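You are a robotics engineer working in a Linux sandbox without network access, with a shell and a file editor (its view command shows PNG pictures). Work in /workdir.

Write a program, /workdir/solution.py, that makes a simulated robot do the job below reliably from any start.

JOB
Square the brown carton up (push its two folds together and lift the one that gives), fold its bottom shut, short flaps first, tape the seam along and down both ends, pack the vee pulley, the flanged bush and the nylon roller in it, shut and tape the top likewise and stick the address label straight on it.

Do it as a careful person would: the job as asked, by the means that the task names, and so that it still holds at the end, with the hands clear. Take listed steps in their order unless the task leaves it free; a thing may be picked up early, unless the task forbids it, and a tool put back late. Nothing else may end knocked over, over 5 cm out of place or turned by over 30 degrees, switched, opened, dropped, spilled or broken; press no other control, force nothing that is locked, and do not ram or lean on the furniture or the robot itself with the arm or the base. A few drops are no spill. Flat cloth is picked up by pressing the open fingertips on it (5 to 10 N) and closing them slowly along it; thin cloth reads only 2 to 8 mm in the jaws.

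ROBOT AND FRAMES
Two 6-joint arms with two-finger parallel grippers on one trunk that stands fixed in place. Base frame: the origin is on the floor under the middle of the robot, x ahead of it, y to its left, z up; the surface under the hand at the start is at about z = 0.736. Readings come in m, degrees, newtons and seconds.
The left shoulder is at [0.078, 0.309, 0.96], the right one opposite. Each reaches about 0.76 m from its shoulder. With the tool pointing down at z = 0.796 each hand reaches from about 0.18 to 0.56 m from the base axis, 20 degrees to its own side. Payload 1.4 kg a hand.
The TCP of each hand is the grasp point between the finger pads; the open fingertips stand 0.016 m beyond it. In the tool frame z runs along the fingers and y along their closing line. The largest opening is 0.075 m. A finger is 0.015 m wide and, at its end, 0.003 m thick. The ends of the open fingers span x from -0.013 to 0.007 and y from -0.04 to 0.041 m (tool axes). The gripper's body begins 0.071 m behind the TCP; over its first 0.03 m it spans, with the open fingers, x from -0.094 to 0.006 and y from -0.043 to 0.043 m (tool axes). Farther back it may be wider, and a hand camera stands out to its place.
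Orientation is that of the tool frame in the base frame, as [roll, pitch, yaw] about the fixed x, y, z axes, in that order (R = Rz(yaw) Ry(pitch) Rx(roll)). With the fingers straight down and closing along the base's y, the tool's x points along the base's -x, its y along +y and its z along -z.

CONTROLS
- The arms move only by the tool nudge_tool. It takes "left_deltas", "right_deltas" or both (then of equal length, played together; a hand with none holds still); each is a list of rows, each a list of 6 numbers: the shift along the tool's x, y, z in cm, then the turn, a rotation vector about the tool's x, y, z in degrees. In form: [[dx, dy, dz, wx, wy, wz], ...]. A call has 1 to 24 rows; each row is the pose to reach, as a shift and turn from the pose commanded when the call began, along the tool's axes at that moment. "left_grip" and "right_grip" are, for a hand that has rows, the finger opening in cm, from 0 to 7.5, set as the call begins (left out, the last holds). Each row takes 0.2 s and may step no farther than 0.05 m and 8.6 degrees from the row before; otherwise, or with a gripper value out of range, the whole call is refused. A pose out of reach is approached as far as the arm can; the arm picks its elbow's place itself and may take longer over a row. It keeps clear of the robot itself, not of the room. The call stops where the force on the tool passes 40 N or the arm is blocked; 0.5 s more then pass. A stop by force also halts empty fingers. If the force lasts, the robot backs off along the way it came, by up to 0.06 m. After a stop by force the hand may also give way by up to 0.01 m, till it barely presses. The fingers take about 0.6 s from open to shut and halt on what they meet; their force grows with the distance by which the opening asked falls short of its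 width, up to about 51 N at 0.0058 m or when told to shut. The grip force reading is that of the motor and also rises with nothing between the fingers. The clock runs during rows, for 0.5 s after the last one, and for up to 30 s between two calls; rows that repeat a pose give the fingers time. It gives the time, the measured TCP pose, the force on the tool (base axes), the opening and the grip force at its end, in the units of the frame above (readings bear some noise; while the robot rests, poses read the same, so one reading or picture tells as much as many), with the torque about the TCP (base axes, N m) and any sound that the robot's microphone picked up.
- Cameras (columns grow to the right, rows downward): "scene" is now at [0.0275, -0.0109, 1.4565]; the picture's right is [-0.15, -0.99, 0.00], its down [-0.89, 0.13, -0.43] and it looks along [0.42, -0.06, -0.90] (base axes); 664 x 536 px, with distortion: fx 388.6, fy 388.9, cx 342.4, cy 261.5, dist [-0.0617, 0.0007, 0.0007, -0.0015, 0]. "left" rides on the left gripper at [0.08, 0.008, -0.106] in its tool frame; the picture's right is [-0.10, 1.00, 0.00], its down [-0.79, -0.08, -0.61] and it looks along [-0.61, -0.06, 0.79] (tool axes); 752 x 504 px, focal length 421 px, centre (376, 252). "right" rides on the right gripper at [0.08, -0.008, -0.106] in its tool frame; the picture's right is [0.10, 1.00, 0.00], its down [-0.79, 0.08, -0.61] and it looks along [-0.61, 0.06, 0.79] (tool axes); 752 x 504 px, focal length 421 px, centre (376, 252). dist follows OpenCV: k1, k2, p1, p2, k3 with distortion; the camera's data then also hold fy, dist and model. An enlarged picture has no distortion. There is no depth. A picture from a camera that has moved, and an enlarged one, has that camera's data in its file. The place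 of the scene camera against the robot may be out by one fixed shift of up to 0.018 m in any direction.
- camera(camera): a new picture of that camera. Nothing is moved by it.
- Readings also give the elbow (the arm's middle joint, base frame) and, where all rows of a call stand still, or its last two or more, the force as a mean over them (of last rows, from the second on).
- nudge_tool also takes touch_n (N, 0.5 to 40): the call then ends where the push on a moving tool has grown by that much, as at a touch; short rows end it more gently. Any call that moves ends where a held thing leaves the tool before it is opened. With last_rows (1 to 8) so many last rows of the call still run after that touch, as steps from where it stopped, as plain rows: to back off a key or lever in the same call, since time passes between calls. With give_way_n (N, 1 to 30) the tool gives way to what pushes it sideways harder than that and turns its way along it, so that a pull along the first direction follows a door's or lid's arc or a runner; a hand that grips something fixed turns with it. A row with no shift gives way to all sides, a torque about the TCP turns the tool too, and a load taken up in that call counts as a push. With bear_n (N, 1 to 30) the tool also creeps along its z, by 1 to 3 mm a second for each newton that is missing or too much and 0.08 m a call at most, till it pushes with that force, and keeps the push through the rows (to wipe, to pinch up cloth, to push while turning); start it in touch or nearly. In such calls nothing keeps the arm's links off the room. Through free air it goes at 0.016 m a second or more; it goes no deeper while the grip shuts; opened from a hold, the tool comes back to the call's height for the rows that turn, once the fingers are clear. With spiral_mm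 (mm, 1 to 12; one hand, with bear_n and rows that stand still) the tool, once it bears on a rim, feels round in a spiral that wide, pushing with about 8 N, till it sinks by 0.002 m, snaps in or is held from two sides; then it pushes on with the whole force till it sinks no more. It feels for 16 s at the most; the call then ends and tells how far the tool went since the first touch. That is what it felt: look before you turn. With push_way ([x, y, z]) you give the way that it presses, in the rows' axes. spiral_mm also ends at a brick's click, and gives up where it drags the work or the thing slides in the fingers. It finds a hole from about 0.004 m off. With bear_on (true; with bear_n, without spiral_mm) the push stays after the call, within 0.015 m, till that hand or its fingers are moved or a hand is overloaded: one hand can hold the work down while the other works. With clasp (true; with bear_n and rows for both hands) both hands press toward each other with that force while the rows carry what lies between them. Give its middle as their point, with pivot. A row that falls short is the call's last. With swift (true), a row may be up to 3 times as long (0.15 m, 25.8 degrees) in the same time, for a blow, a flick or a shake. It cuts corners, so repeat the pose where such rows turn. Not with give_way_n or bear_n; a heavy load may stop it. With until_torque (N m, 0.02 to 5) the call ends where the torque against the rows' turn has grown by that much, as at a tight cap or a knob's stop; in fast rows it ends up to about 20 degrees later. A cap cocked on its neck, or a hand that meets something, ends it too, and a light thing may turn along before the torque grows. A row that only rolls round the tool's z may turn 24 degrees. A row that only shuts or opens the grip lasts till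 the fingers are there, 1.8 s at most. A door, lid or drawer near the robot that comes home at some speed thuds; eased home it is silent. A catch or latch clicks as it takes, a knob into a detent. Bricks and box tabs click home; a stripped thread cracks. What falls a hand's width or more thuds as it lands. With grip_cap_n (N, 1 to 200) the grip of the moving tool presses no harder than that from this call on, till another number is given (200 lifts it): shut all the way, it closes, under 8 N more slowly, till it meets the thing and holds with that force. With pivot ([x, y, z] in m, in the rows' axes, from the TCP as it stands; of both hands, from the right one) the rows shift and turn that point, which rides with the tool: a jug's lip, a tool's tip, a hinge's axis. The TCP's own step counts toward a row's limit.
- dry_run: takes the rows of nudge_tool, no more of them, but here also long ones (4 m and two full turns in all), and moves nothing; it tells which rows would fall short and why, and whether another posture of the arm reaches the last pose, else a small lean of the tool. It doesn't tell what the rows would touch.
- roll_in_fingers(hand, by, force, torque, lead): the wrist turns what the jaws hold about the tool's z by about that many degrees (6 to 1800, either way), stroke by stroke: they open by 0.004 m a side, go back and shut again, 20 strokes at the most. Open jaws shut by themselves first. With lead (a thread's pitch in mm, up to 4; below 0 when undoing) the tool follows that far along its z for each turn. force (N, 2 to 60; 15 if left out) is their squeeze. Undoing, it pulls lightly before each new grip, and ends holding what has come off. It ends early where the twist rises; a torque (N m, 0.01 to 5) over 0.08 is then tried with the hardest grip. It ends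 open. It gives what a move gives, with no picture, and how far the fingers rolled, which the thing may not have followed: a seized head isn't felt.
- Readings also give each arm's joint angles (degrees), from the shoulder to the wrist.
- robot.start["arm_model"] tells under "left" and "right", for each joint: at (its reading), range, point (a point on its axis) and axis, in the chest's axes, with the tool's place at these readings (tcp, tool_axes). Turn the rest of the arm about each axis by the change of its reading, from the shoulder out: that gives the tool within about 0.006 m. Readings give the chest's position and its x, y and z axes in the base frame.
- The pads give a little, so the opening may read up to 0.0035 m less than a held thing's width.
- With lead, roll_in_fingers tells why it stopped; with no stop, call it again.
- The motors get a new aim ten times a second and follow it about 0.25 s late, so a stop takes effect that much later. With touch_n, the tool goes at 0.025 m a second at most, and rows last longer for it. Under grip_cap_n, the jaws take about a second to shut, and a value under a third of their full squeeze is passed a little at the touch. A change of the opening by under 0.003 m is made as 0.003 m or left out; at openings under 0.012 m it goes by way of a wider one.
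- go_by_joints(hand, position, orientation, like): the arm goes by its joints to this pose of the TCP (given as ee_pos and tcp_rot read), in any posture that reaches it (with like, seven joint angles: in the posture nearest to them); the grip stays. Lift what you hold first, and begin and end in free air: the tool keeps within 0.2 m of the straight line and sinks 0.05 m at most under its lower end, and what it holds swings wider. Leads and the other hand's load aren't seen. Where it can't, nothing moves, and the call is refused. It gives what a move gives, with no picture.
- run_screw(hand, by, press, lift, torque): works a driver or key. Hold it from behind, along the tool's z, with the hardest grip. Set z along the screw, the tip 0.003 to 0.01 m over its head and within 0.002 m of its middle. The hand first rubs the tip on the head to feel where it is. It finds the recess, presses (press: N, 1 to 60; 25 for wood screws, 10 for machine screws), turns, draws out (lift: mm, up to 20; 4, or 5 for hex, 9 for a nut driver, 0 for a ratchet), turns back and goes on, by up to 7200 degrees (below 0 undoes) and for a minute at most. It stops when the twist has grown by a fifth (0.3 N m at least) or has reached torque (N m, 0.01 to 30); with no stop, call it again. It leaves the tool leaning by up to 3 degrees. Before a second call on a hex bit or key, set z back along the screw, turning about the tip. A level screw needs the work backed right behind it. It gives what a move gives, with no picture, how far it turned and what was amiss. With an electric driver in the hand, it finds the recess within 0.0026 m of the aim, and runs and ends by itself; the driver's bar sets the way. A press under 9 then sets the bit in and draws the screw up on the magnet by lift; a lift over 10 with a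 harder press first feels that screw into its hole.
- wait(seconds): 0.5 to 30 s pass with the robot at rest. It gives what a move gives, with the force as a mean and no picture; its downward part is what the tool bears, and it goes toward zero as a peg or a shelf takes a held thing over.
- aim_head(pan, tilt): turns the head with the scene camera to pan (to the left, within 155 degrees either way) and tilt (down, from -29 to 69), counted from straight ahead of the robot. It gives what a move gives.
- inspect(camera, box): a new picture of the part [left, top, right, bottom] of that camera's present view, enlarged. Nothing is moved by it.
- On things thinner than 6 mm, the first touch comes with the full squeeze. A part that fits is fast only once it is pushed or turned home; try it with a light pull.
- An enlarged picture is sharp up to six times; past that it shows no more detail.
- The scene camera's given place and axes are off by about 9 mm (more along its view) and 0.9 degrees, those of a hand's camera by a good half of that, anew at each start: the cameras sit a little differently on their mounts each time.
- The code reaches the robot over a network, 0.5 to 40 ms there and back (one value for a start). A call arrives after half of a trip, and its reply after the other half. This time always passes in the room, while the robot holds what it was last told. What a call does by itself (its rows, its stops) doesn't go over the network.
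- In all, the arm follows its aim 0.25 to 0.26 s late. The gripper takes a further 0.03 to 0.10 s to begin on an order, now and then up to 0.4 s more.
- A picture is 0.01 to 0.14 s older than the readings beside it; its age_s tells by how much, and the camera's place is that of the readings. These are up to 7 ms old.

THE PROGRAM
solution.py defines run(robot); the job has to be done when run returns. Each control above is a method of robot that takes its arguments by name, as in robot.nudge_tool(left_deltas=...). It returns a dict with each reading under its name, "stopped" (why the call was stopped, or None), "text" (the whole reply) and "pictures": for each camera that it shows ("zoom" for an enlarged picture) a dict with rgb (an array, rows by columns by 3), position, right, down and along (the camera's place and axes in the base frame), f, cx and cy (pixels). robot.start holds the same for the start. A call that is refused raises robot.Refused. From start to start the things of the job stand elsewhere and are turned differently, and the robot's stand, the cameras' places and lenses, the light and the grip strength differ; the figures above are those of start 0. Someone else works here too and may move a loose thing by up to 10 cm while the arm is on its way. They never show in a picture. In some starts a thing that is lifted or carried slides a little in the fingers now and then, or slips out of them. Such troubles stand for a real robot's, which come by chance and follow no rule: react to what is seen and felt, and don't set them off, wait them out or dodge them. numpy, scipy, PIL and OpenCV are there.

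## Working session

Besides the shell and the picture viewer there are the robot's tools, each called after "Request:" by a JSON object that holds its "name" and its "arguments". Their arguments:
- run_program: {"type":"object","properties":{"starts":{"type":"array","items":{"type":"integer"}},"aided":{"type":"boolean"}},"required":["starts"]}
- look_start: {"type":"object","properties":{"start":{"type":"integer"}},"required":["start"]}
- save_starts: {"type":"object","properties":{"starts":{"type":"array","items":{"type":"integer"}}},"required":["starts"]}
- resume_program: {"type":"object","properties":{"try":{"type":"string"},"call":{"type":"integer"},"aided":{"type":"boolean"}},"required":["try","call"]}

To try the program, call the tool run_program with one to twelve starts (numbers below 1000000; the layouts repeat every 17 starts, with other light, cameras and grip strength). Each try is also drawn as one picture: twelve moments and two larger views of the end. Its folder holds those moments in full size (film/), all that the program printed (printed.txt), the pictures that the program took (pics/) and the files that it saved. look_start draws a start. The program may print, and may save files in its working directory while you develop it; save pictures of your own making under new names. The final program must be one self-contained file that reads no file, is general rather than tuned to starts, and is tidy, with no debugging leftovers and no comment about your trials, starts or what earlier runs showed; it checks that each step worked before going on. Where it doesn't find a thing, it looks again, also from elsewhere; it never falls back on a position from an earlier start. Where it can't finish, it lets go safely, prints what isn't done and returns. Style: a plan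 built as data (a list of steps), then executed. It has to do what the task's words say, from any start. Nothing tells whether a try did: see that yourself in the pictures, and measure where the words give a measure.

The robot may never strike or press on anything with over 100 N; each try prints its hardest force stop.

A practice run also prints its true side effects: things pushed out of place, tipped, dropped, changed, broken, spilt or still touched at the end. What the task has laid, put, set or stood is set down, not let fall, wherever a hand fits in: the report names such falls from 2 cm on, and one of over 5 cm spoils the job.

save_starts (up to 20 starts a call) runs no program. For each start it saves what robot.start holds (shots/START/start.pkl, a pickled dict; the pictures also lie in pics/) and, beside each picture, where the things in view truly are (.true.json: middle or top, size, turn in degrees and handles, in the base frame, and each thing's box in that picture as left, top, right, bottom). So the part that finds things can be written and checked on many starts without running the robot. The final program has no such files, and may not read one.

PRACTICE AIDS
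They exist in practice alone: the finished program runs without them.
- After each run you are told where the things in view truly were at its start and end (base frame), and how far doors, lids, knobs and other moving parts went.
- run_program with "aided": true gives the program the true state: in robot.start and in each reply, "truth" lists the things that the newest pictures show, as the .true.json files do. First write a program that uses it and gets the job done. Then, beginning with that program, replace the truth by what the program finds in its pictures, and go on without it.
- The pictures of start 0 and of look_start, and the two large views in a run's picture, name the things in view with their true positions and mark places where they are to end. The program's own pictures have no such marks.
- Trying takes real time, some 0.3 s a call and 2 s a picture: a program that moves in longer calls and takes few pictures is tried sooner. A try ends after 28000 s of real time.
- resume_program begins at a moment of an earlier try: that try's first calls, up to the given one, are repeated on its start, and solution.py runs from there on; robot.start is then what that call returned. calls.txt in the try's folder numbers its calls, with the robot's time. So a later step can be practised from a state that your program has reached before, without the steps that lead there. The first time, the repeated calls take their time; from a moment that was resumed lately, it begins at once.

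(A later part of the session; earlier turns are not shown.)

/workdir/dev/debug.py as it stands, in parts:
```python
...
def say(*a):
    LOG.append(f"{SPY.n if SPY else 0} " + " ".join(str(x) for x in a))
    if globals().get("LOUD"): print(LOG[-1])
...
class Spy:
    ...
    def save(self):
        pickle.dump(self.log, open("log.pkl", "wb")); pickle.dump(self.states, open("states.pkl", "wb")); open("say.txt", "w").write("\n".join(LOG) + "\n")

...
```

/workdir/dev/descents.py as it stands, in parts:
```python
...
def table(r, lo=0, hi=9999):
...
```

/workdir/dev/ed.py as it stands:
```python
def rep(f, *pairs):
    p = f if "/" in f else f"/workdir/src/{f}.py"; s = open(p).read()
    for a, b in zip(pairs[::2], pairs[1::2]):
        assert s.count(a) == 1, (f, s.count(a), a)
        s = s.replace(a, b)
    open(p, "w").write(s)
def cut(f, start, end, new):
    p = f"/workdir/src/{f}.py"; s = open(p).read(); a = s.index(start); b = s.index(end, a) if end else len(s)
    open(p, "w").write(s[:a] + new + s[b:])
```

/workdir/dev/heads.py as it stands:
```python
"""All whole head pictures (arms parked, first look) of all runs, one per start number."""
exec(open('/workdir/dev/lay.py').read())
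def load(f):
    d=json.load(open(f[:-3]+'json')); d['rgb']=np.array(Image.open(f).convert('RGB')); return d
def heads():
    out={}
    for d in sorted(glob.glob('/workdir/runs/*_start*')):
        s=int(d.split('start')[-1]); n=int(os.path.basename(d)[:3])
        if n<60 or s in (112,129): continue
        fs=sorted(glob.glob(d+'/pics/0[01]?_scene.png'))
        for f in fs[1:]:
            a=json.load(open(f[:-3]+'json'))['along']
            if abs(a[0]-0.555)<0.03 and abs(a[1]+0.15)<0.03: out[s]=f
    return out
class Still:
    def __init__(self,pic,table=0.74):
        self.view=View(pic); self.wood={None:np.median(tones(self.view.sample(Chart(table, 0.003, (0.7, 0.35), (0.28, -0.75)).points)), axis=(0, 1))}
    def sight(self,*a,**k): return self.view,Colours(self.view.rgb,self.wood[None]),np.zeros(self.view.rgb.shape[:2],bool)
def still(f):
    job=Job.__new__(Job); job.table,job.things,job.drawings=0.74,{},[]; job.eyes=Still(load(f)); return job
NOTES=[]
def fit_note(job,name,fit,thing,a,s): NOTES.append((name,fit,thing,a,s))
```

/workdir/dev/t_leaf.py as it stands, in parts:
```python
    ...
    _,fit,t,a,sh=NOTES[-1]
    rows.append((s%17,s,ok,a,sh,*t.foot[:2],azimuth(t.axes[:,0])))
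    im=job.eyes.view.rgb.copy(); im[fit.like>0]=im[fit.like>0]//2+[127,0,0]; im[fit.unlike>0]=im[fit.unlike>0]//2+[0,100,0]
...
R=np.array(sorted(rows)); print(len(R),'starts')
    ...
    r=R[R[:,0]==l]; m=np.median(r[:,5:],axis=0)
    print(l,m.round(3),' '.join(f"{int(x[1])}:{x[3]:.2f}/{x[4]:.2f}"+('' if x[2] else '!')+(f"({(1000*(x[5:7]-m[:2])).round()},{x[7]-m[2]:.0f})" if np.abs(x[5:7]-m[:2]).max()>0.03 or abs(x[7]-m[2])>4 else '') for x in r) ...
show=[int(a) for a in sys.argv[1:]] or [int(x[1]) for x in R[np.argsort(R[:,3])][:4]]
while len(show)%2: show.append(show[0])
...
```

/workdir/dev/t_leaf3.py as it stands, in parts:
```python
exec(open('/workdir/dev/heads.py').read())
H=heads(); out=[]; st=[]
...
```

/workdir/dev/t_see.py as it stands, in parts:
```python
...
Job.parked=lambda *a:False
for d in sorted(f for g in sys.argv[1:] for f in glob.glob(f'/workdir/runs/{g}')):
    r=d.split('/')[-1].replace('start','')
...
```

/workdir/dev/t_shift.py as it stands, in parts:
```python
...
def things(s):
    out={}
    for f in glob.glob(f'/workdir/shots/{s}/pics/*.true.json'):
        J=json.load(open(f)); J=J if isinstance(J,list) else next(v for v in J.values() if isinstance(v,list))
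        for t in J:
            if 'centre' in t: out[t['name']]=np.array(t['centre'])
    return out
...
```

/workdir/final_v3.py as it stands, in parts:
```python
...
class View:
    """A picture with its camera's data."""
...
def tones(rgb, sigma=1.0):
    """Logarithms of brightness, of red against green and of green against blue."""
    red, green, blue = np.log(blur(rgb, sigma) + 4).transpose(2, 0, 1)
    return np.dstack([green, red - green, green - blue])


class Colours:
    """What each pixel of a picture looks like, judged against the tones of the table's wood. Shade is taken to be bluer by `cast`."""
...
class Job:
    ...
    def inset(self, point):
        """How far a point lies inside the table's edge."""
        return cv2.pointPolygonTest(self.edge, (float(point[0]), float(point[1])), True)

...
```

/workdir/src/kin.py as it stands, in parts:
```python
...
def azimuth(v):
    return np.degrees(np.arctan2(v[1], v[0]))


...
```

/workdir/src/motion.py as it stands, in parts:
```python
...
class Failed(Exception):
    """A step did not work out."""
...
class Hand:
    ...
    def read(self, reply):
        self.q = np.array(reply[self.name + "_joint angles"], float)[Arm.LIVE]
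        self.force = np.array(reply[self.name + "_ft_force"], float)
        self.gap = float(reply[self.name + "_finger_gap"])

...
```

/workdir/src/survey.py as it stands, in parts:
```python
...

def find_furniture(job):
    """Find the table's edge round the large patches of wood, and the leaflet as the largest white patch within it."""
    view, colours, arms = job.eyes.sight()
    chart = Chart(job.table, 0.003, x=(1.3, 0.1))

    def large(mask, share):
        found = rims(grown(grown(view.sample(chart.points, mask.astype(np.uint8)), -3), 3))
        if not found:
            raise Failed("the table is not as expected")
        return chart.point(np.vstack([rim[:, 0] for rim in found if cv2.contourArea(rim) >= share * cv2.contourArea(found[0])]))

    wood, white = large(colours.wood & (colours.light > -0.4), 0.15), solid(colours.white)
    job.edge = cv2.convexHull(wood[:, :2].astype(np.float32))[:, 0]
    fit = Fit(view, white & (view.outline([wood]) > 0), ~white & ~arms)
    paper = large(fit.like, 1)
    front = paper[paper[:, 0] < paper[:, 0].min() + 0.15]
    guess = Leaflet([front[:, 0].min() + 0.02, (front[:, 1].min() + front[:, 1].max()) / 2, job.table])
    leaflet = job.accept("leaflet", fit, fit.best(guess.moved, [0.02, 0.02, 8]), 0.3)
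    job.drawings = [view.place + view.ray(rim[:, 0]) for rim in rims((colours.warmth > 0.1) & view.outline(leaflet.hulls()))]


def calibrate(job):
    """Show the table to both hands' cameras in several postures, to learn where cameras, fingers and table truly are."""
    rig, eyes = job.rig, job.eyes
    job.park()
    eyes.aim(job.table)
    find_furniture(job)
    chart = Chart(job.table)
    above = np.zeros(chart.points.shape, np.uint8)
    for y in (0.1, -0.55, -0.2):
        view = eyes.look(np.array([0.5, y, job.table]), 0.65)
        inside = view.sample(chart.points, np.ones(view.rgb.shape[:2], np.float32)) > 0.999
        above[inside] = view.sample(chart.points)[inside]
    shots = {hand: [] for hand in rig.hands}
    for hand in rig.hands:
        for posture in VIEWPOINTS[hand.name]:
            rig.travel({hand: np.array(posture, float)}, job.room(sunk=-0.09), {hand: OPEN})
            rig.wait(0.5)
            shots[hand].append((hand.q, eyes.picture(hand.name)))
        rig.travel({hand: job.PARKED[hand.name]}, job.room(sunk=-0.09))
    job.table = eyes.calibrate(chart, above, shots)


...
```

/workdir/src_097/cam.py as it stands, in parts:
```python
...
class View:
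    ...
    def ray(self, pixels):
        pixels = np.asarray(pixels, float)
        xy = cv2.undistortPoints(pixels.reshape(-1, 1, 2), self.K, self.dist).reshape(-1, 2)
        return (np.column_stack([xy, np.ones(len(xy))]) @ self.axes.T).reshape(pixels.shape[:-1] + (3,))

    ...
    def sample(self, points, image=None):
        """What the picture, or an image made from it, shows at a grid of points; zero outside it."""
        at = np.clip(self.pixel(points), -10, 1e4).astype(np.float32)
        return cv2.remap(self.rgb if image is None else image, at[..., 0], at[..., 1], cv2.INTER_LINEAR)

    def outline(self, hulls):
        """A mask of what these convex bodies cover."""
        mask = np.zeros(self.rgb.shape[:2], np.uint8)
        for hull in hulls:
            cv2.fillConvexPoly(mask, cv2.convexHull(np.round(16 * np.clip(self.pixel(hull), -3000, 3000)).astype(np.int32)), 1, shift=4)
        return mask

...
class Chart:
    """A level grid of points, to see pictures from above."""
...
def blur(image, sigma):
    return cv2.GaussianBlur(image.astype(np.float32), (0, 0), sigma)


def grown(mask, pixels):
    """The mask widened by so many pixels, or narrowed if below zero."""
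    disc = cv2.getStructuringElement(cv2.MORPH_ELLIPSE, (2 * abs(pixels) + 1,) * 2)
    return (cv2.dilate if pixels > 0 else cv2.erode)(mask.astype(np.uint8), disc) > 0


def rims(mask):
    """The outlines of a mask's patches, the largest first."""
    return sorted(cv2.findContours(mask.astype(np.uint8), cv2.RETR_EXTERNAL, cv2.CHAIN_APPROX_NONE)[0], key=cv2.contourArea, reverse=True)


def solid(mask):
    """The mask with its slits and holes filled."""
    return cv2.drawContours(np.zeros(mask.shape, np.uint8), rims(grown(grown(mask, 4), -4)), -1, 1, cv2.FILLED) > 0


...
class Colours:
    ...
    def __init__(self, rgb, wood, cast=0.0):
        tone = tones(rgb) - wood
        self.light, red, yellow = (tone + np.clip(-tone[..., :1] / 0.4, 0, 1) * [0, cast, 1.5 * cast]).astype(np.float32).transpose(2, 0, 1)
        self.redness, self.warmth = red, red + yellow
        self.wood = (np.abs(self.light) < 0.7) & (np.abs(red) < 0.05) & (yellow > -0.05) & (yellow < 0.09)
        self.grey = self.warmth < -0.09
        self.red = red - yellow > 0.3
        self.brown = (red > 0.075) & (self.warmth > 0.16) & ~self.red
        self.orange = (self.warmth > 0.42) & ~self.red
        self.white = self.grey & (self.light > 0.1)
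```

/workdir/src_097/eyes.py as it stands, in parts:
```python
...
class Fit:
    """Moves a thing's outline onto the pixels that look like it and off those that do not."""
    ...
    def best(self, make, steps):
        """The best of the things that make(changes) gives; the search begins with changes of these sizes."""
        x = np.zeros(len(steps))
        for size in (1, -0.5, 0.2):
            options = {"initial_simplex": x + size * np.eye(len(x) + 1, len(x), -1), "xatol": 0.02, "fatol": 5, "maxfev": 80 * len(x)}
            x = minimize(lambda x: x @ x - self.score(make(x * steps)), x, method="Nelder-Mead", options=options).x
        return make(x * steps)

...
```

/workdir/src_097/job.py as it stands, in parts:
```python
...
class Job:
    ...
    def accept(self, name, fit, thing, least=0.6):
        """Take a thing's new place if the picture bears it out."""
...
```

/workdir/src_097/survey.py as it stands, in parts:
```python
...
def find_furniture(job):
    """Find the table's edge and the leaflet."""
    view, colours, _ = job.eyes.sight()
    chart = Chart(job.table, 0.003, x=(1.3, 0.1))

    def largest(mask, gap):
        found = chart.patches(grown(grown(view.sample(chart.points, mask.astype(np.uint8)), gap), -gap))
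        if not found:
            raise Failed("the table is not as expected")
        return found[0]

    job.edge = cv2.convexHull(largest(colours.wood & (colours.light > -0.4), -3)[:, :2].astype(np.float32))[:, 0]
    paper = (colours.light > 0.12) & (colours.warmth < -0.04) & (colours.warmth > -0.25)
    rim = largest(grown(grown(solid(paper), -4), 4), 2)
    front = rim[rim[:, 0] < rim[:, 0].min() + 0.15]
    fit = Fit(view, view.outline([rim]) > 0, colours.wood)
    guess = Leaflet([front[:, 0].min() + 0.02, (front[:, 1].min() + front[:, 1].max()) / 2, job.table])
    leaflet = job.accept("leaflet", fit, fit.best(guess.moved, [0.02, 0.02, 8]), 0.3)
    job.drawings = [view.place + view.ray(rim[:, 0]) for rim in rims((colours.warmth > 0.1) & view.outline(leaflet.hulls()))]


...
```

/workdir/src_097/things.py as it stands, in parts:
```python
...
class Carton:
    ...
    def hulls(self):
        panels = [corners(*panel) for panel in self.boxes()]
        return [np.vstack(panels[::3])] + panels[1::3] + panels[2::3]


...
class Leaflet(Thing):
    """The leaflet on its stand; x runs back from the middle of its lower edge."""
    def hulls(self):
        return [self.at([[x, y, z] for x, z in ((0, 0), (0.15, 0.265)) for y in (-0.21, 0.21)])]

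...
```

View /workdir/my/a.png

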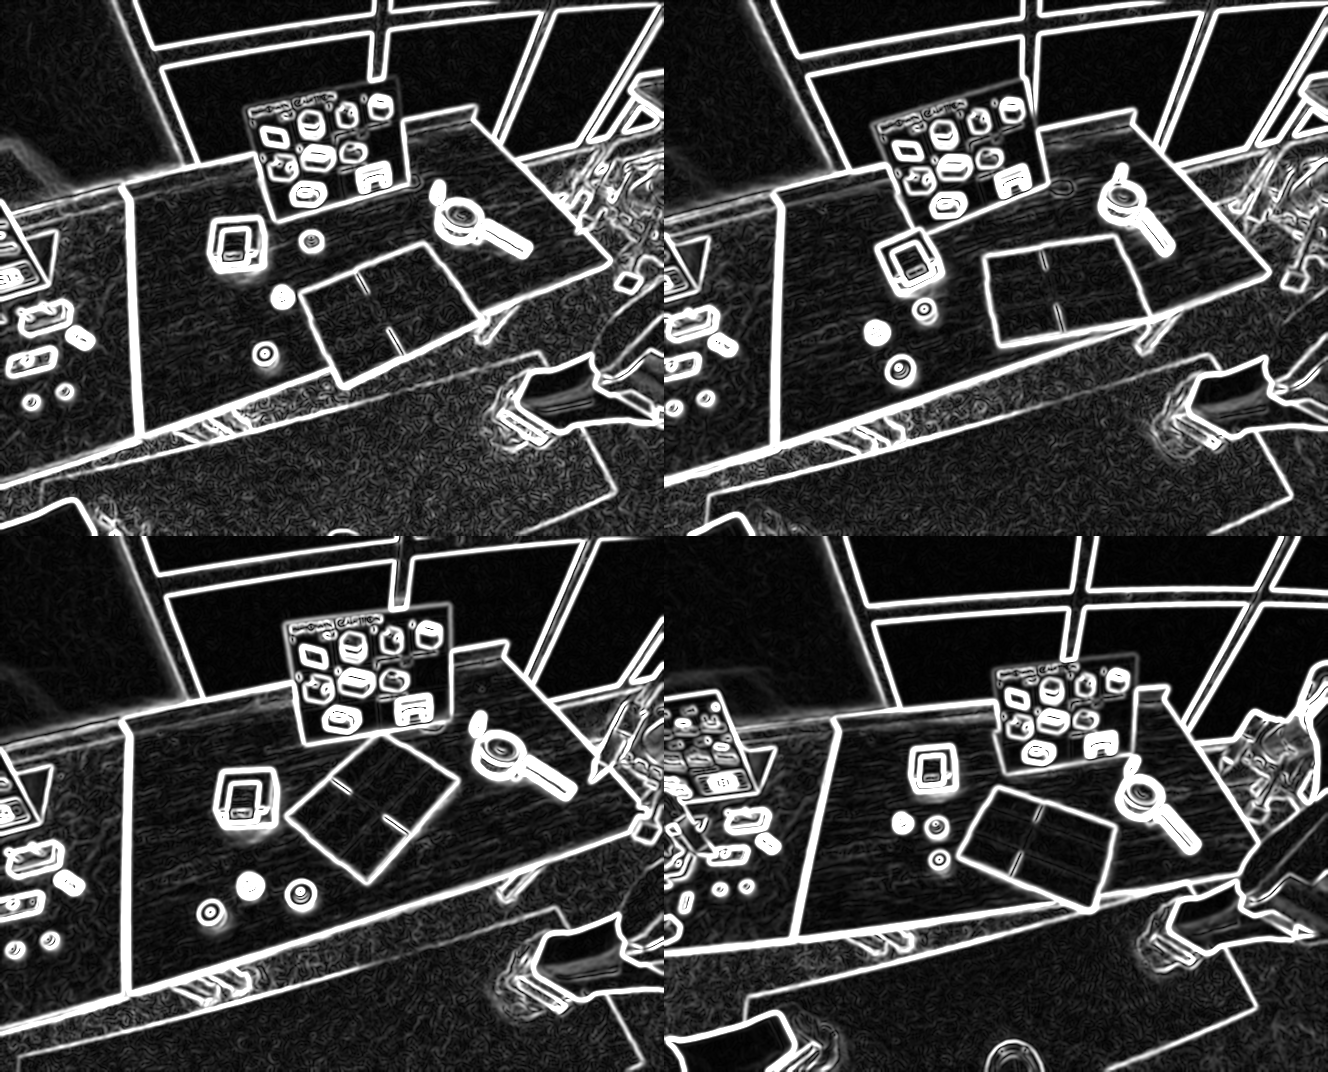

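```bash
cd /workdir && python - <<'E'
exec(open('dev/ed.py').read())
rep('cam','''        self.white = self.grey & (self.light > 0.1)
''','''        self.white = self.grey & (self.light > 0.1)

    def bare(self):
        """Where the table is bare: the wood, with all that joins it without a sharp edge, as the light changes across the table."""
        slopes = [np.gradient(blur(tone, 1.5)) for tone in (self.light, 3 * self.warmth)]
        patch = cv2.connectedComponents((np.linalg.norm(slopes, axis=(0, 1)) < 0.05).astype(np.uint8))[1]
        area, wood = (np.bincount(patch.ravel(), mask.ravel()) for mask in (patch > 0, self.wood & (self.light > -0.4)))
        return grown(((area > 1000) & (wood > 0.1 * area))[patch], 3)
''')
cut('survey','def find_furniture','def calibrate','''def find_furniture(job):
    """Find the table's edge, and the leaflet as the largest white patch within it."""
    view, colours, arms = job.eyes.sight()
    chart, bare = Chart(job.table, 0.003, x=(1.3, 0.1)), colours.bare()

    def patches(mask):
        found = chart.patches(grown(grown(view.sample(chart.points, mask.astype(np.uint8)), -5), 5))
        if not found:
            raise Failed("the table is not as expected")
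        return found

    top, white = np.vstack(patches(bare)), solid(colours.white) & ~bare
    job.edge = cv2.convexHull(top[:, :2].astype(np.float32))[:, 0]
    fit = Fit(view, white & (view.outline([top]) > 0), bare)
    paper = patches(fit.like)[0]
    front = paper[paper[:, 0] < paper[:, 0].min() + 0.15]
    guess = Leaflet([front[:, 0].min() + 0.02, (front[:, 1].min() + front[:, 1].max()) / 2, job.table])
    leaflet = job.accept("leaflet", fit, fit.best(guess.moved, [0.02, 0.02, 8]), 0.3)
    job.drawings = [view.place + view.ray(rim[:, 0]) for rim in rims((colours.warmth > 0.1) & view.outline(leaflet.hulls()))]


''')
rep('survey','view, colours, arms = job.eyes.sight()\n    chart, bare','view, colours, _ = job.eyes.sight()\n    chart, bare')
rep('/workdir/dev/t_leaf.py','''rows.append((s%17,s,ok,a,sh,*t.foot[:2],azimuth(t.axes[:,0])))''','''rows.append((s%17,s,ok,a,sh,*t.foot[:2],azimuth(t.axes[:,0]),cv2.contourArea(job.edge)))''','''{x[4]:.2f}"''','''{x[4]:.2f}/{x[8]:.2f}"''','np.argsort(R[:,3])','np.argsort(R[:,4])')
E
python dev/t_leaf.py
```

```text
75 starts
0 [ 0.553 -0.177 -0.934  0.851] 0:0.97/0.72/0.86 17:0.93/0.72/0.85 34:0.94/0.68/0.81 102:1.00/0.69/0.87 1003:1.00/0.71/0.84 2006:1.00/0.74/0.87
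1 [ 0.721 -0.229 -2.83   0.91 ] 1:1.00/0.57/0.94 18:1.00/0.55/0.90 35:1.00/0.57/0.95 103:0.94/0.54/0.87 1004:1.00/0.56/0.92 2007:1.00/0.56/0.90
2 [ 0.62  -0.373 -2.373  0.884] 2:0.96/0.53/0.87 19:0.95/0.59/0.93 36:1.00/0.58/0.89 104:0.94/0.52/0.91 1005:0.96/0.56/0.87 2008:0.99/0.57/0.88
3 [ 0.687 -0.258  4.806  0.91 ] 3:0.98/0.59/0.91 20:0.99/0.59/0.93 37:0.99/0.61/0.96 105:0.99/0.57/0.85([-66.   2.],0) 2009:0.99/0.56/0.86
4 [ 0.711 -0.317 13.509  0.905] 4:0.91/0.58/0.91 21:0.93/0.57/0.86 38:0.91/0.61/0.93 2010:0.90/0.58/0.90
5 [ 0.738 -0.215  7.415  0.922] 5:0.99/0.57/0.92 22:1.00/0.56/0.92 39:1.00/0.56/0.92 2011:0.99/0.54/0.87([-34.   0.],1)
6 [ 0.747 -0.146 13.706  0.903] 6:0.99/0.53/0.89 23:0.98/0.55/0.90 40:0.99/0.55/0.93
7 [ 0.733 -0.268 -2.824  0.93 ] 7:1.00/0.55/0.93([  0. -33.],0) 24:1.00/0.57/0.99 41:1.00/0.55/0.93
8 [ 0.629 -0.306  0.499  0.895] 8:1.00/0.60/0.92 25:1.00/0.59/0.88 42:1.00/0.60/0.89
9 [ 0.788 -0.188  3.677  0.918] 9:1.00/0.53/0.92 26:1.00/0.55/0.94([  5. -34.],-2) 43:0.97/0.51/0.89
10 [ 0.759 -0.247 -2.063  0.909] 10:1.00/0.50/0.91 27:1.00/0.52/0.95 44:1.00/0.49/0.88
11 [ 0.8   -0.294 -0.83   0.91 ] 11:1.00/0.47/0.92 28:1.00/0.48/0.92 45:0.96/0.46/0.90([-13. -63.],-1) 2000:1.00/0.47/0.89
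12 [ 0.796 -0.244  2.109  0.914] 12:1.00/0.52/0.93 29:1.00/0.54/0.97([32. 14.],-1) 46:1.00/0.54/0.90([-58. -51.],0) 114:1.00/0.54/0.90([-55. -28.],2) 2001:1.00/0.52/0.91
13 [ 0.672 -0.206  5.833  0.891] 13:1.00/0.55/0.82 30:1.00/0.62/0.94([48.  3.],-2) 47:1.00/0.61/0.90([ -3. -35.],0) 2002:1.00/0.60/0.88
14 [ 0.673 -0.188 14.487  0.907] 14:0.97/0.65/0.91 31:0.86/0.68/0.99 48:0.97/0.66/0.91 1000:0.98/0.64/0.89 2003:0.97/0.62/0.84
15 [ 0.737 -0.309 -1.417  0.902] 15:1.00/0.50/0.92 32:1.00/0.53/0.91 49:1.00/0.50/0.93([110. -12.],0) 100:1.00/0.44/0.86 1001:1.00/0.44/0.85 2004:1.00/0.51/0.89
16 [ 0.719 -0.283 -7.903  0.855] 16:1.00/0.52/0.85 33:1.00/0.52/0.85 101:1.00/0.54/0.89 1002:0.99/0.55/0.90 2005:0.98/0.52/0.84
```

View /workdir/my/a.png

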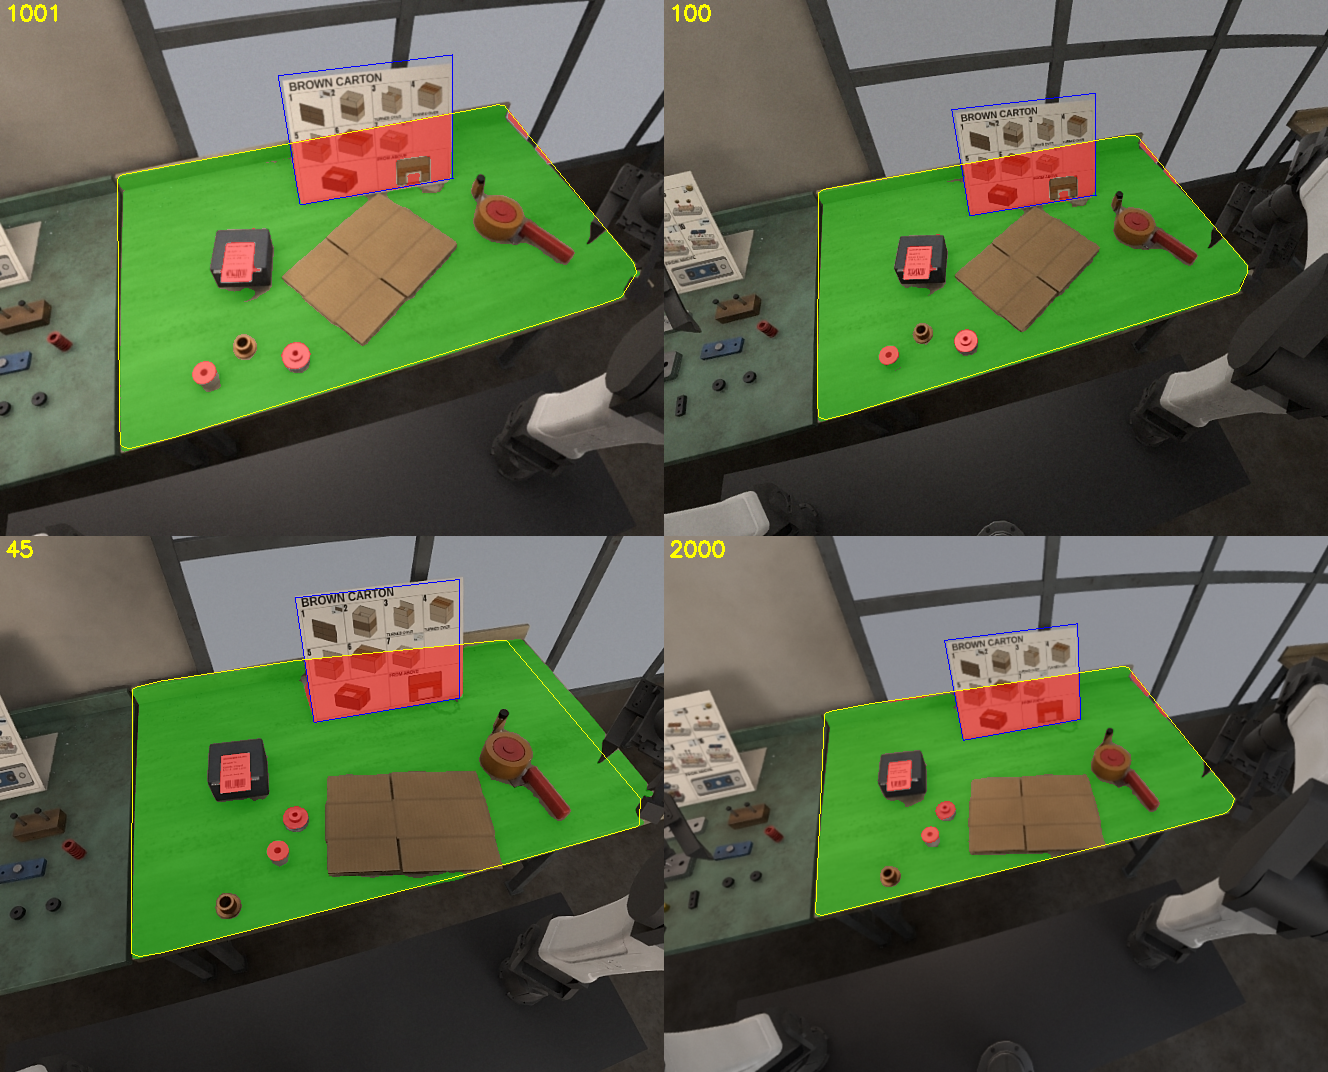

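```bash
cd /workdir && cat > dev/t_bare.py <<'E'
exec(open('/workdir/dev/heads.py').read())
import importlib.util
sp=importlib.util.spec_from_file_location('old','/workdir/final_v3.py'); old=importlib.util.module_from_spec(sp); sp.loader.exec_module(old)
D=[]
for s,f in heads().items():
    job=still(f); find_furniture(job); P=[(0.33,-0.2),(0.33,-0.55),(0.33,0.1),(0.5,0.2)]; a=[job.inset(p) for p in P]
    try: old.find_furniture(job)
    except Exception: pass
    D.append(np.subtract(a,[job.inset(p) for p in P]))
print('new-old inset mm',np.percentile(1000*np.array(D),[0,10,50,90,100],axis=0).round())
R=[];ims={}
for s in sorted(map(int,os.listdir('/workdir/shots'))):
    if s in (112,129): continue
    view=View(load(f'/workdir/shots/{s}/pics/000_scene.png'))
    t=tones(view.sample(Chart(0.74, 0.003, (0.7, 0.35), (0.28, -0.75)).points)).reshape(-1,3)
    w=t[:,1]+t[:,2]; k=(t[:,0]>np.percentile(t[:,0],60)-0.3); k&=(w>np.median(w[k])-0.1); wood=np.median(t[k],axis=0)
    c=Colours(view.rgb,wood); b=c.bare(); ch=Chart(0.74,0.003,x=(1.3,0.1)); m=view.sample(ch.points,b.astype(np.uint8))>0
    x,y=ch.points[...,0],ch.points[...,1]
    R.append((s,m.sum()*9e-6,(m&(x>1.16)).sum()*9e-6,(m&(x<0.18)).sum()*9e-6,(m&(y>0.39)).sum()*9e-6,(grown(b,-4)&c.brown).sum(),(grown(b,-4)&(c.warmth<-0.2)).sum()))
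    im=view.rgb.copy(); im[b]=im[b]//2+[0,100,0]; cv2.putText(im,str(s),(5,20),0,0.7,(255,255,0),2); ims[s]=im
R=np.array(R); np.set_printoptions(precision=3,suppress=True)
for i,n in enumerate('area back front left brown cold'.split(),1):
    o=np.argsort(R[:,i]); print(n,'low',[(int(R[j,0]),round(R[j,i],3)) for j in o[:2]],'high',[(int(R[j,0]),round(R[j,i],3)) for j in o[-4:]])
show=[int(a) for a in sys.argv[1:]] or [int(R[R[:,i].argmax(),0]) for i in (2,3,5,6)]
save(np.vstack([np.hstack([ims[a],ims[b]]) for a,b in zip(show[::2],show[1::2])]))
E
python dev/t_bare.py | sed 's/np.float64//g'; grep -hE "see |calib|tape|hub|drift|gap" runs/111_start114/say.txt | awk '{k=$2" "$3; if(!(k in s) && $2!="gap"){s[k]=1; print}}' | cut -c1-220 | head -24
```

```text
new-old inset mm [[-3. -4. -3. -9.]
 [-2. -2. -2. -3.]
 [-1. -1. -1. -1.]
 [ 1.  5. -0.  0.]
 [ 4. 13.  1.  7.]]
area low [(158, (0.166)), (170, (0.201))] high [(5, (0.461)), (80, (0.461)), (86, (0.462)), (124, (0.466))]
back low [(0, (0.0)), (1, (0.0))] high [(171, (0.0)), (172, (0.0)), (173, (0.0)), (174, (0.0))]
front low [(0, (0.0)), (1, (0.0))] high [(155, (0.002)), (138, (0.002)), (2, (0.004)), (119, (0.006))]
left low [(0, (0.0)), (3, (0.0))] high [(159, (0.009)), (74, (0.009)), (57, (0.009)), (108, (0.01))]
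brown low [(0, (0.0)), (1, (0.0))] high [(171, (0.0)), (174, (0.0)), (173, (0.0)), (69, (106.0))]
cold low [(0, (0.0)), (1, (0.0))] high [(171, (0.0)), (172, (0.0)), (173, (0.0)), (174, (0.0))]
9 see leaflet a=1.00 s=0.91 [ 0.737 -0.271  0.74 ] 4
77 calib ties 18 med 0.08 tips [ 0.8  0.1 -1.   0.2  0.8  1.  -0.5  0.2] max 2.1 table err 3
83 see carton a=1.00 s=0.99 [ 0.466 -0.273  0.74 ] az=-88 nz=90 th=2 [0 0 0 0] err [-10  -5   3] -1.2 th 0 fl [0 0 0 0]
85 see gun a=1.00 s=0.91 [ 0.517 -0.608  0.734] 11 err [-10  -6] -2.0
87 see label a=0.99 s=1.00 [0.586 0.063 0.734] 3 err [-1 -5] -0.2
93 see vee pulley a=0.95 s=0.64 [0.495 0.148 0.734] 0 err [-3 -5] 0.0
95 see flanged bush a=0.84 s=0.04 [0.329 0.112 0.734] 0 err [-3 -1] -0.0
97 see nylon roller a=0.98 s=0.51 [ 0.589 -0.043  0.734] 0 err [-6 -6] -0.0
156 14 N [ 4 17] [ 0.443 -0.221  0.746] az=-84 nz=90 th=8 [0 0 0 0] gaps 0 0 lag [60 31 -1] [-63  25   3]
157 24 N [ 5 18] [ 0.444 -0.221  0.746] az=-84 nz=90 th=9 [0 0 0 0] gaps 0 0 lag [98 68  6] [-101   38    6]
158 60 327 [ 0.444 -0.191  0.797] az=-83 nz=90 th=55 [0 0 0 0] gaps 0 0 lag [ 9 -6  3] [-15   8   0]
168 over [ 0.436 -0.11   0.801] az=-84 nz=90 th=119 [0 0 0 0] gaps 0 0 lag [5 5 0] [-7 -4 -1]
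178 pinched [ 0.432 -0.151  0.809] az=-85 nz=78 th=46 [  0   0 -21   0] gaps 0 3 lag [ 0 -1  1] [ 0 -6  4]
179 turned [ 0.394 -0.149  0.889] az=-50 nz=17 th=65 [  0   0 -11   0] gaps 0 3 lag [ 0 -1  1] [ 0  3 -2]
180 stood [ 0.423 -0.125  0.859] az=-50 nz=3 th=67 [0 0 3 0] gaps 0 3 lag [ 0 -1  1] [-3 -7 -6]
203 == 7 lay the tape gun ready t=374
211 gun taken gap 21.8 roller [ 300 -462 -226]
213 gun laid gap 21.8 roller [ 301 -537 -234]
227 pushed [ 0.413 -0.089  0.855] az=-44 nz=0 th=93 [  0  -1  -4 150] gaps 75 3 lag [-25   1  -7] [ 5 -1 -1]
231 clamped [ 0.413 -0.091  0.855] az=-43 nz=0 th=92 [  0   0  -4 157] gaps 23 3 lag [ 1  0 -4] [0 0 0]
248 clasped [ 0.41  -0.094  0.855] az=-42 nz=0 th=87 [ 1 96 -4 97] gaps 0 0 lag [ -5 -37  16] [ 5 34 36]
249 down [ 0.428 -0.098  0.856] az=-53 nz=0 th=87 [ 1 96 -4 97] gaps 0 0 lag [-15 -42   8] [ 4 36 38]
261 holding [ 0.426 -0.098  0.855] az=-52 nz=0 th=88 [  0 107  -4 102] gaps 3 75 lag [2 0 5] [ 2  2 -3]
262 32 [ 0.427 -0.098  0.855] az=-52 nz=0 th=88 [ 30 107  -4 102] gaps 3 75 lag [-21   1 -42] [ 2  2 -3]
```

View /workdir/my/a.png

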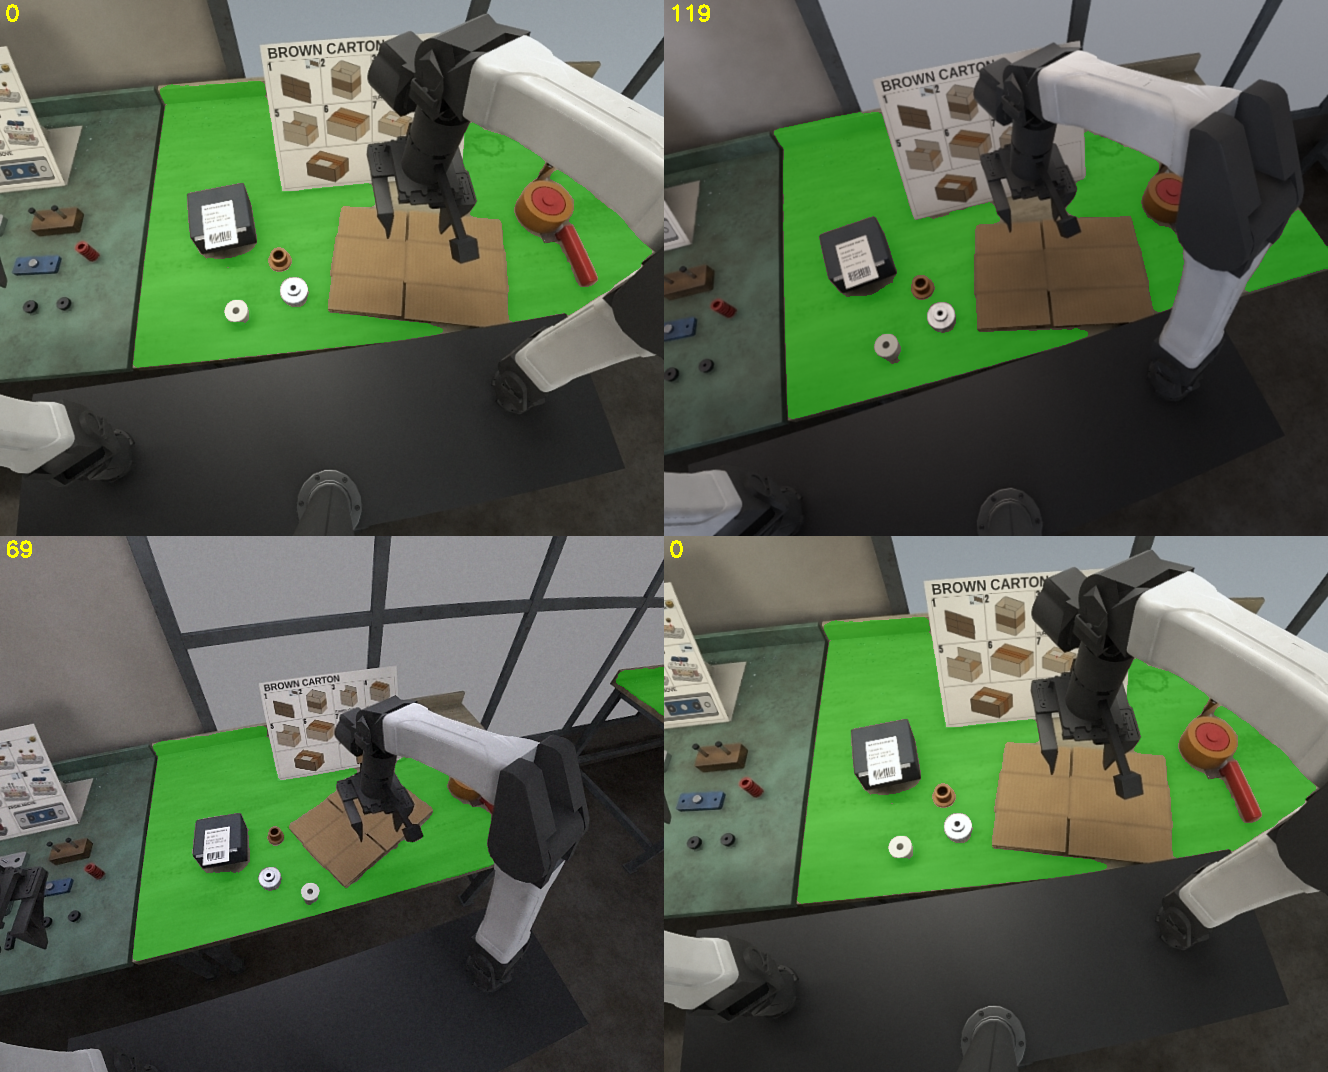

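```bash
cd /workdir && grep -nE "def (tape_note|drift_note|calib_note|part_note|label_note|gun_note)" -A9 dev/debug.py | cut -c1-210 | head -60; cat > dev/census.py <<'E'
import glob,re,collections,numpy as np,sys
lo=int(sys.argv[1]) if len(sys.argv)>1 else 90
D=collections.defaultdict(list); starts=set()
for f in sorted(glob.glob('/workdir/runs/*/say.txt')):
    r=f.split('/')[-2]
    if int(r[:3])<lo or r.endswith(('112','129')): continue
    step=-1; starts.add(r.split('start')[1]); r=r.replace('start','')
    for l in open(f):
        m=re.match(r'\d+ == (\d+)',l)
        if m: step=int(m[1])
        m=re.match(r'(\d+) see (.*) a=(\S+) s=(\S+)',l)
        if m:
            part=m[2] in('vee pulley','flanged bush','nylon roller')
            D[m[2]+' a'].append((float(m[3]),f'{r}:{m[1]}/{step}'))
            D[m[2]+(' a-rival' if part else ' s')].append((round(float(m[3])-float(m[4]),2) if part else float(m[4]),f'{r}:{m[1]}/{step}'))
        m=re.match(r'(\d+) calib ties (\d+) med (\S+)',l)
        if m: D['ties'].append((int(m[2]),r)); D['-med'].append((-float(m[3]),r))
print(len(starts),'starts')
for k,v in sorted(D.items()):
    v.sort(); print(k,len(v),'p5 %.2f p50 %.2f'%tuple(np.percentile([x[0] for x in v],[5,50])),' '.join(f'{a}@{b}' for a,b in v[:7]))
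E
python dev/census.py 90
```

```text
136:def calib_note(eyes, x, r, ties):
137-    t = SPY.truth.get("address label")
138-    say("calib ties", len(ties), "med", np.median(np.abs(r)).round(2), "tips", r[67:75].round(1), "max", np.abs(x).max().round(1), "table err", t and mm(0.74 + 0.007 * x[6] - t["centre"][2] + 0.075))
139:def gun_note(job, tag, camera, pic=False):
140-    g, R, c = SPY.fresh.get("red tape gun") or SPY.fresh.get("tape gun"), job.rig.right, job.carton
141-    t = true_carton(c); s = f"gun {tag} gap {R.gap*1000:.1f} roller {mm(c.axes.T @ (R.place(in_hand(Gun.ROLLER)) - c.rim))}"
142-    SPY.roller = true_roller(job)
143-    if g and t: s += f" true {SPY.roller} F {(c.axes.T @ R.force).round()} {brief(t)}"
144-    say(s)
145-    if pic: job.eyes.picture("right")
146-def true_roller(job):
147-    g, t, R = SPY.fresh.get("red tape gun"), true_carton(job.carton), job.rig.right
148-    if not g or not t: return None
--
152:def drift_note(job, fit, gun, hub):
153-    c = job.carton; fit_note(job, "held", fit, gun, *fit.agreement(gun)); LOG.pop()
154-    say("drift seen", mm(c.axes.T @ (gun.at(Gun.ROLLER) - c.rim)), "FK", mm(c.axes.T @ (job.rig.right.place(in_hand(Gun.ROLLER)) - c.rim)), "true", getattr(SPY, "roller", None), np.round([*fit.agreement(gun
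155:def tape_note(job, view, line, contrast):
156-    say("tape", contrast.round(2)); c = job.carton
157-    if globals().get("DRY"): return
158-    Y, Z = np.meshgrid(0.08 - np.arange(160) * 0.001, 0.005 - np.arange(110) * 0.001)
159-    im = view.sample(c.rim + np.dstack([Y * 0 + line[0][0], Y, Z]) @ c.axes.T)
160-    if line[0][0] < 0:
161-        Y, X = np.meshgrid(0.08 - np.arange(160) * 0.001, 0.11 - np.arange(220) * 0.001)
162-        SPY.strip = np.vstack([view.sample(c.rim + np.dstack([X, Y, Y * 0]) @ c.axes.T), im])
163-    else: cv2.imwrite(f"tape{SPY.n:04d}.png", np.vstack([im[::-1], SPY.strip])[..., ::-1])
164:def part_note(job, name):
165-    t, c = SPY.fresh.get(name), true_carton(job.carton)
166-    if t: say(name, t["centre"], "tilt", t["tilt"], c and mm(c.axes.T @ (t["centre"] - c.centre)))
167:def label_note(job):
168-    t, c, k = SPY.fresh.get("address label"), job.carton, SPY.fresh.get("brown carton")
169-    if t and k: say("LABEL", mm(c.axes.T @ (np.array(t["centre"]) - k["centre"] - 0.0765 * c.w)), round(wrap(t["yaw"] - k["yaw"], 90), 1), t.get("tilt"))
29 starts
-med 30 p5 -0.09 p50 -0.07 -0.1@104_49 -0.09@096_33 -0.09@100_45 -0.09@102_49 -0.09@105_49 -0.08@095_27 -0.08@095_32
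carton a 1247 p5 0.91 p50 0.98 0.79@105_49:566/18 0.79@105_49:571/18 0.81@096_36:273/8 0.81@096_36:278/8 0.81@105_49:579/18 0.83@095_32:557/19 0.83@095_32:559/20
carton s 1247 p5 0.82 p50 0.98 0.63@097_38:244/5 0.64@096_34:336/11 0.67@095_28:614/21 0.67@095_28:682/21 0.67@097_38:692/21 0.68@095_22:622/21 0.69@095_32:340/11
flanged bush a 194 p5 0.69 p50 0.85 0.6@104_49:144/2 0.63@102_49:119/2 0.64@104_49:122/2 0.64@105_49:139/2 0.66@095_26:95/1 0.67@096_36:495/16 0.67@104_49:166/2
flanged bush a-rival 194 p5 0.58 p50 0.78 0.4@100_47:463/16 0.44@097_42:443/16 0.47@096_31:501/16 0.48@097_40:459/16 0.51@097_38:533/16 0.51@097_39:455/16 0.52@111_114:457/16
gun a 334 p5 0.85 p50 0.88 0.85@095_22:219/7 0.85@095_22:624/21 0.85@095_22:689/22 0.85@095_28:549/21 0.85@095_28:616/21 0.85@095_28:734/22 0.85@095_29:641/21
gun s 334 p5 0.92 p50 0.93 0.9@095_22:83/1 0.9@096_34:83/1 0.9@096_36:85/1 0.91@095_26:85/1 0.91@095_28:83/1 0.91@096_33:83/1 0.91@096_35:85/1
label a 86 p5 0.95 p50 0.96 0.95@095_22:693/23 0.95@095_22:89/1 0.95@095_29:710/23 0.95@095_29:89/1 0.95@095_32:671/23 0.95@095_32:85/1 0.95@095_32:89/1
label s 86 p5 0.99 p50 1.00 0.99@095_22:85/1 0.99@095_26:87/1 0.99@096_34:85/1 0.99@096_36:87/1 0.99@097_40:85/1 0.99@097_41:87/1 0.99@097_42:85/1
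leaflet a 60 p5 0.48 p50 0.99 0.43@100_46:77/1 0.43@100_46:9/0 0.46@095_28:77/1 0.48@095_28:9/0 0.69@095_32:77/1 0.69@095_32:9/0 0.78@096_31:9/0
leaflet s 60 p5 0.71 p50 0.91 0.65@097_38:77/1 0.66@097_38:9/0 0.69@095_32:9/0 0.71@095_32:77/1 0.73@102_49:9/0 0.73@104_49:9/0 0.73@105_49:9/0
nylon roller a 208 p5 0.96 p50 0.98 0.82@096_34:486/17 0.9@097_42:451/17 0.92@097_42:479/17 0.93@100_44:464/17 0.94@096_33:461/17 0.94@097_39:485/17 0.94@100_43:439/17
nylon roller a-rival 208 p5 0.23 p50 0.35 0.21@096_30:472/17 0.21@097_37:454/17 0.21@097_39:500/17 0.22@096_30:487/17 0.22@097_41:117/2 0.22@097_41:485/17 0.23@095_27:489/17
ties 30 p5 17.00 p50 18.00 17@095_32 17@097_38 17@097_39 18@095_22 18@095_26 18@095_27 18@095_28
vee pulley a 194 p5 0.71 p50 0.97 0.31@102_49:160/2 0.57@097_42:405/15 0.59@095_22:138/2 0.64@097_39:138/2 0.66@096_34:440/15 0.66@096_36:472/15 0.66@097_40:421/15
vee pulley a-rival 194 p5 0.20 p50 0.30 0.04@102_49:160/2 0.13@097_42:405/15 0.13@100_43:408/15 0.18@100_44:433/15 0.19@096_35:93/1 0.19@096_35:99/2 0.19@097_38:510/15
```

```bash
cd /workdir && cat > dev/t_hub.py <<'E'
exec(open('/workdir/dev/heads.py').read())
out=[]
for d in sorted(f for g in sys.argv[1:] for f in glob.glob(f'/workdir/runs/{g}')):
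    for f in sorted(glob.glob(d+'/pics/*_right.png')):
        if int(os.path.basename(f).split('_')[0])<150: continue
        im=np.array(Image.open(f).convert('RGB')); t=tones(im); red=(t[...,1]-t[...,2]>0.3)
        if red.mean()>0.03:
            im=cv2.resize(im,None,fx=0.35,fy=0.35,interpolation=cv2.INTER_AREA); cv2.putText(im,d[-4:]+':'+os.path.basename(f)[:3],(3,14),0,0.5,(255,255,0),1); out.append(im)
while len(out)%5: out.append(out[0]*0)
save(np.vstack([np.hstack(out[i:i+5]) for i in range(0,len(out),5)]))
E
python dev/t_hub.py '112_start2000' '112_start2006' '112_start2007' '112_start2009' '112_start2010'
```

```text
(no output)
```

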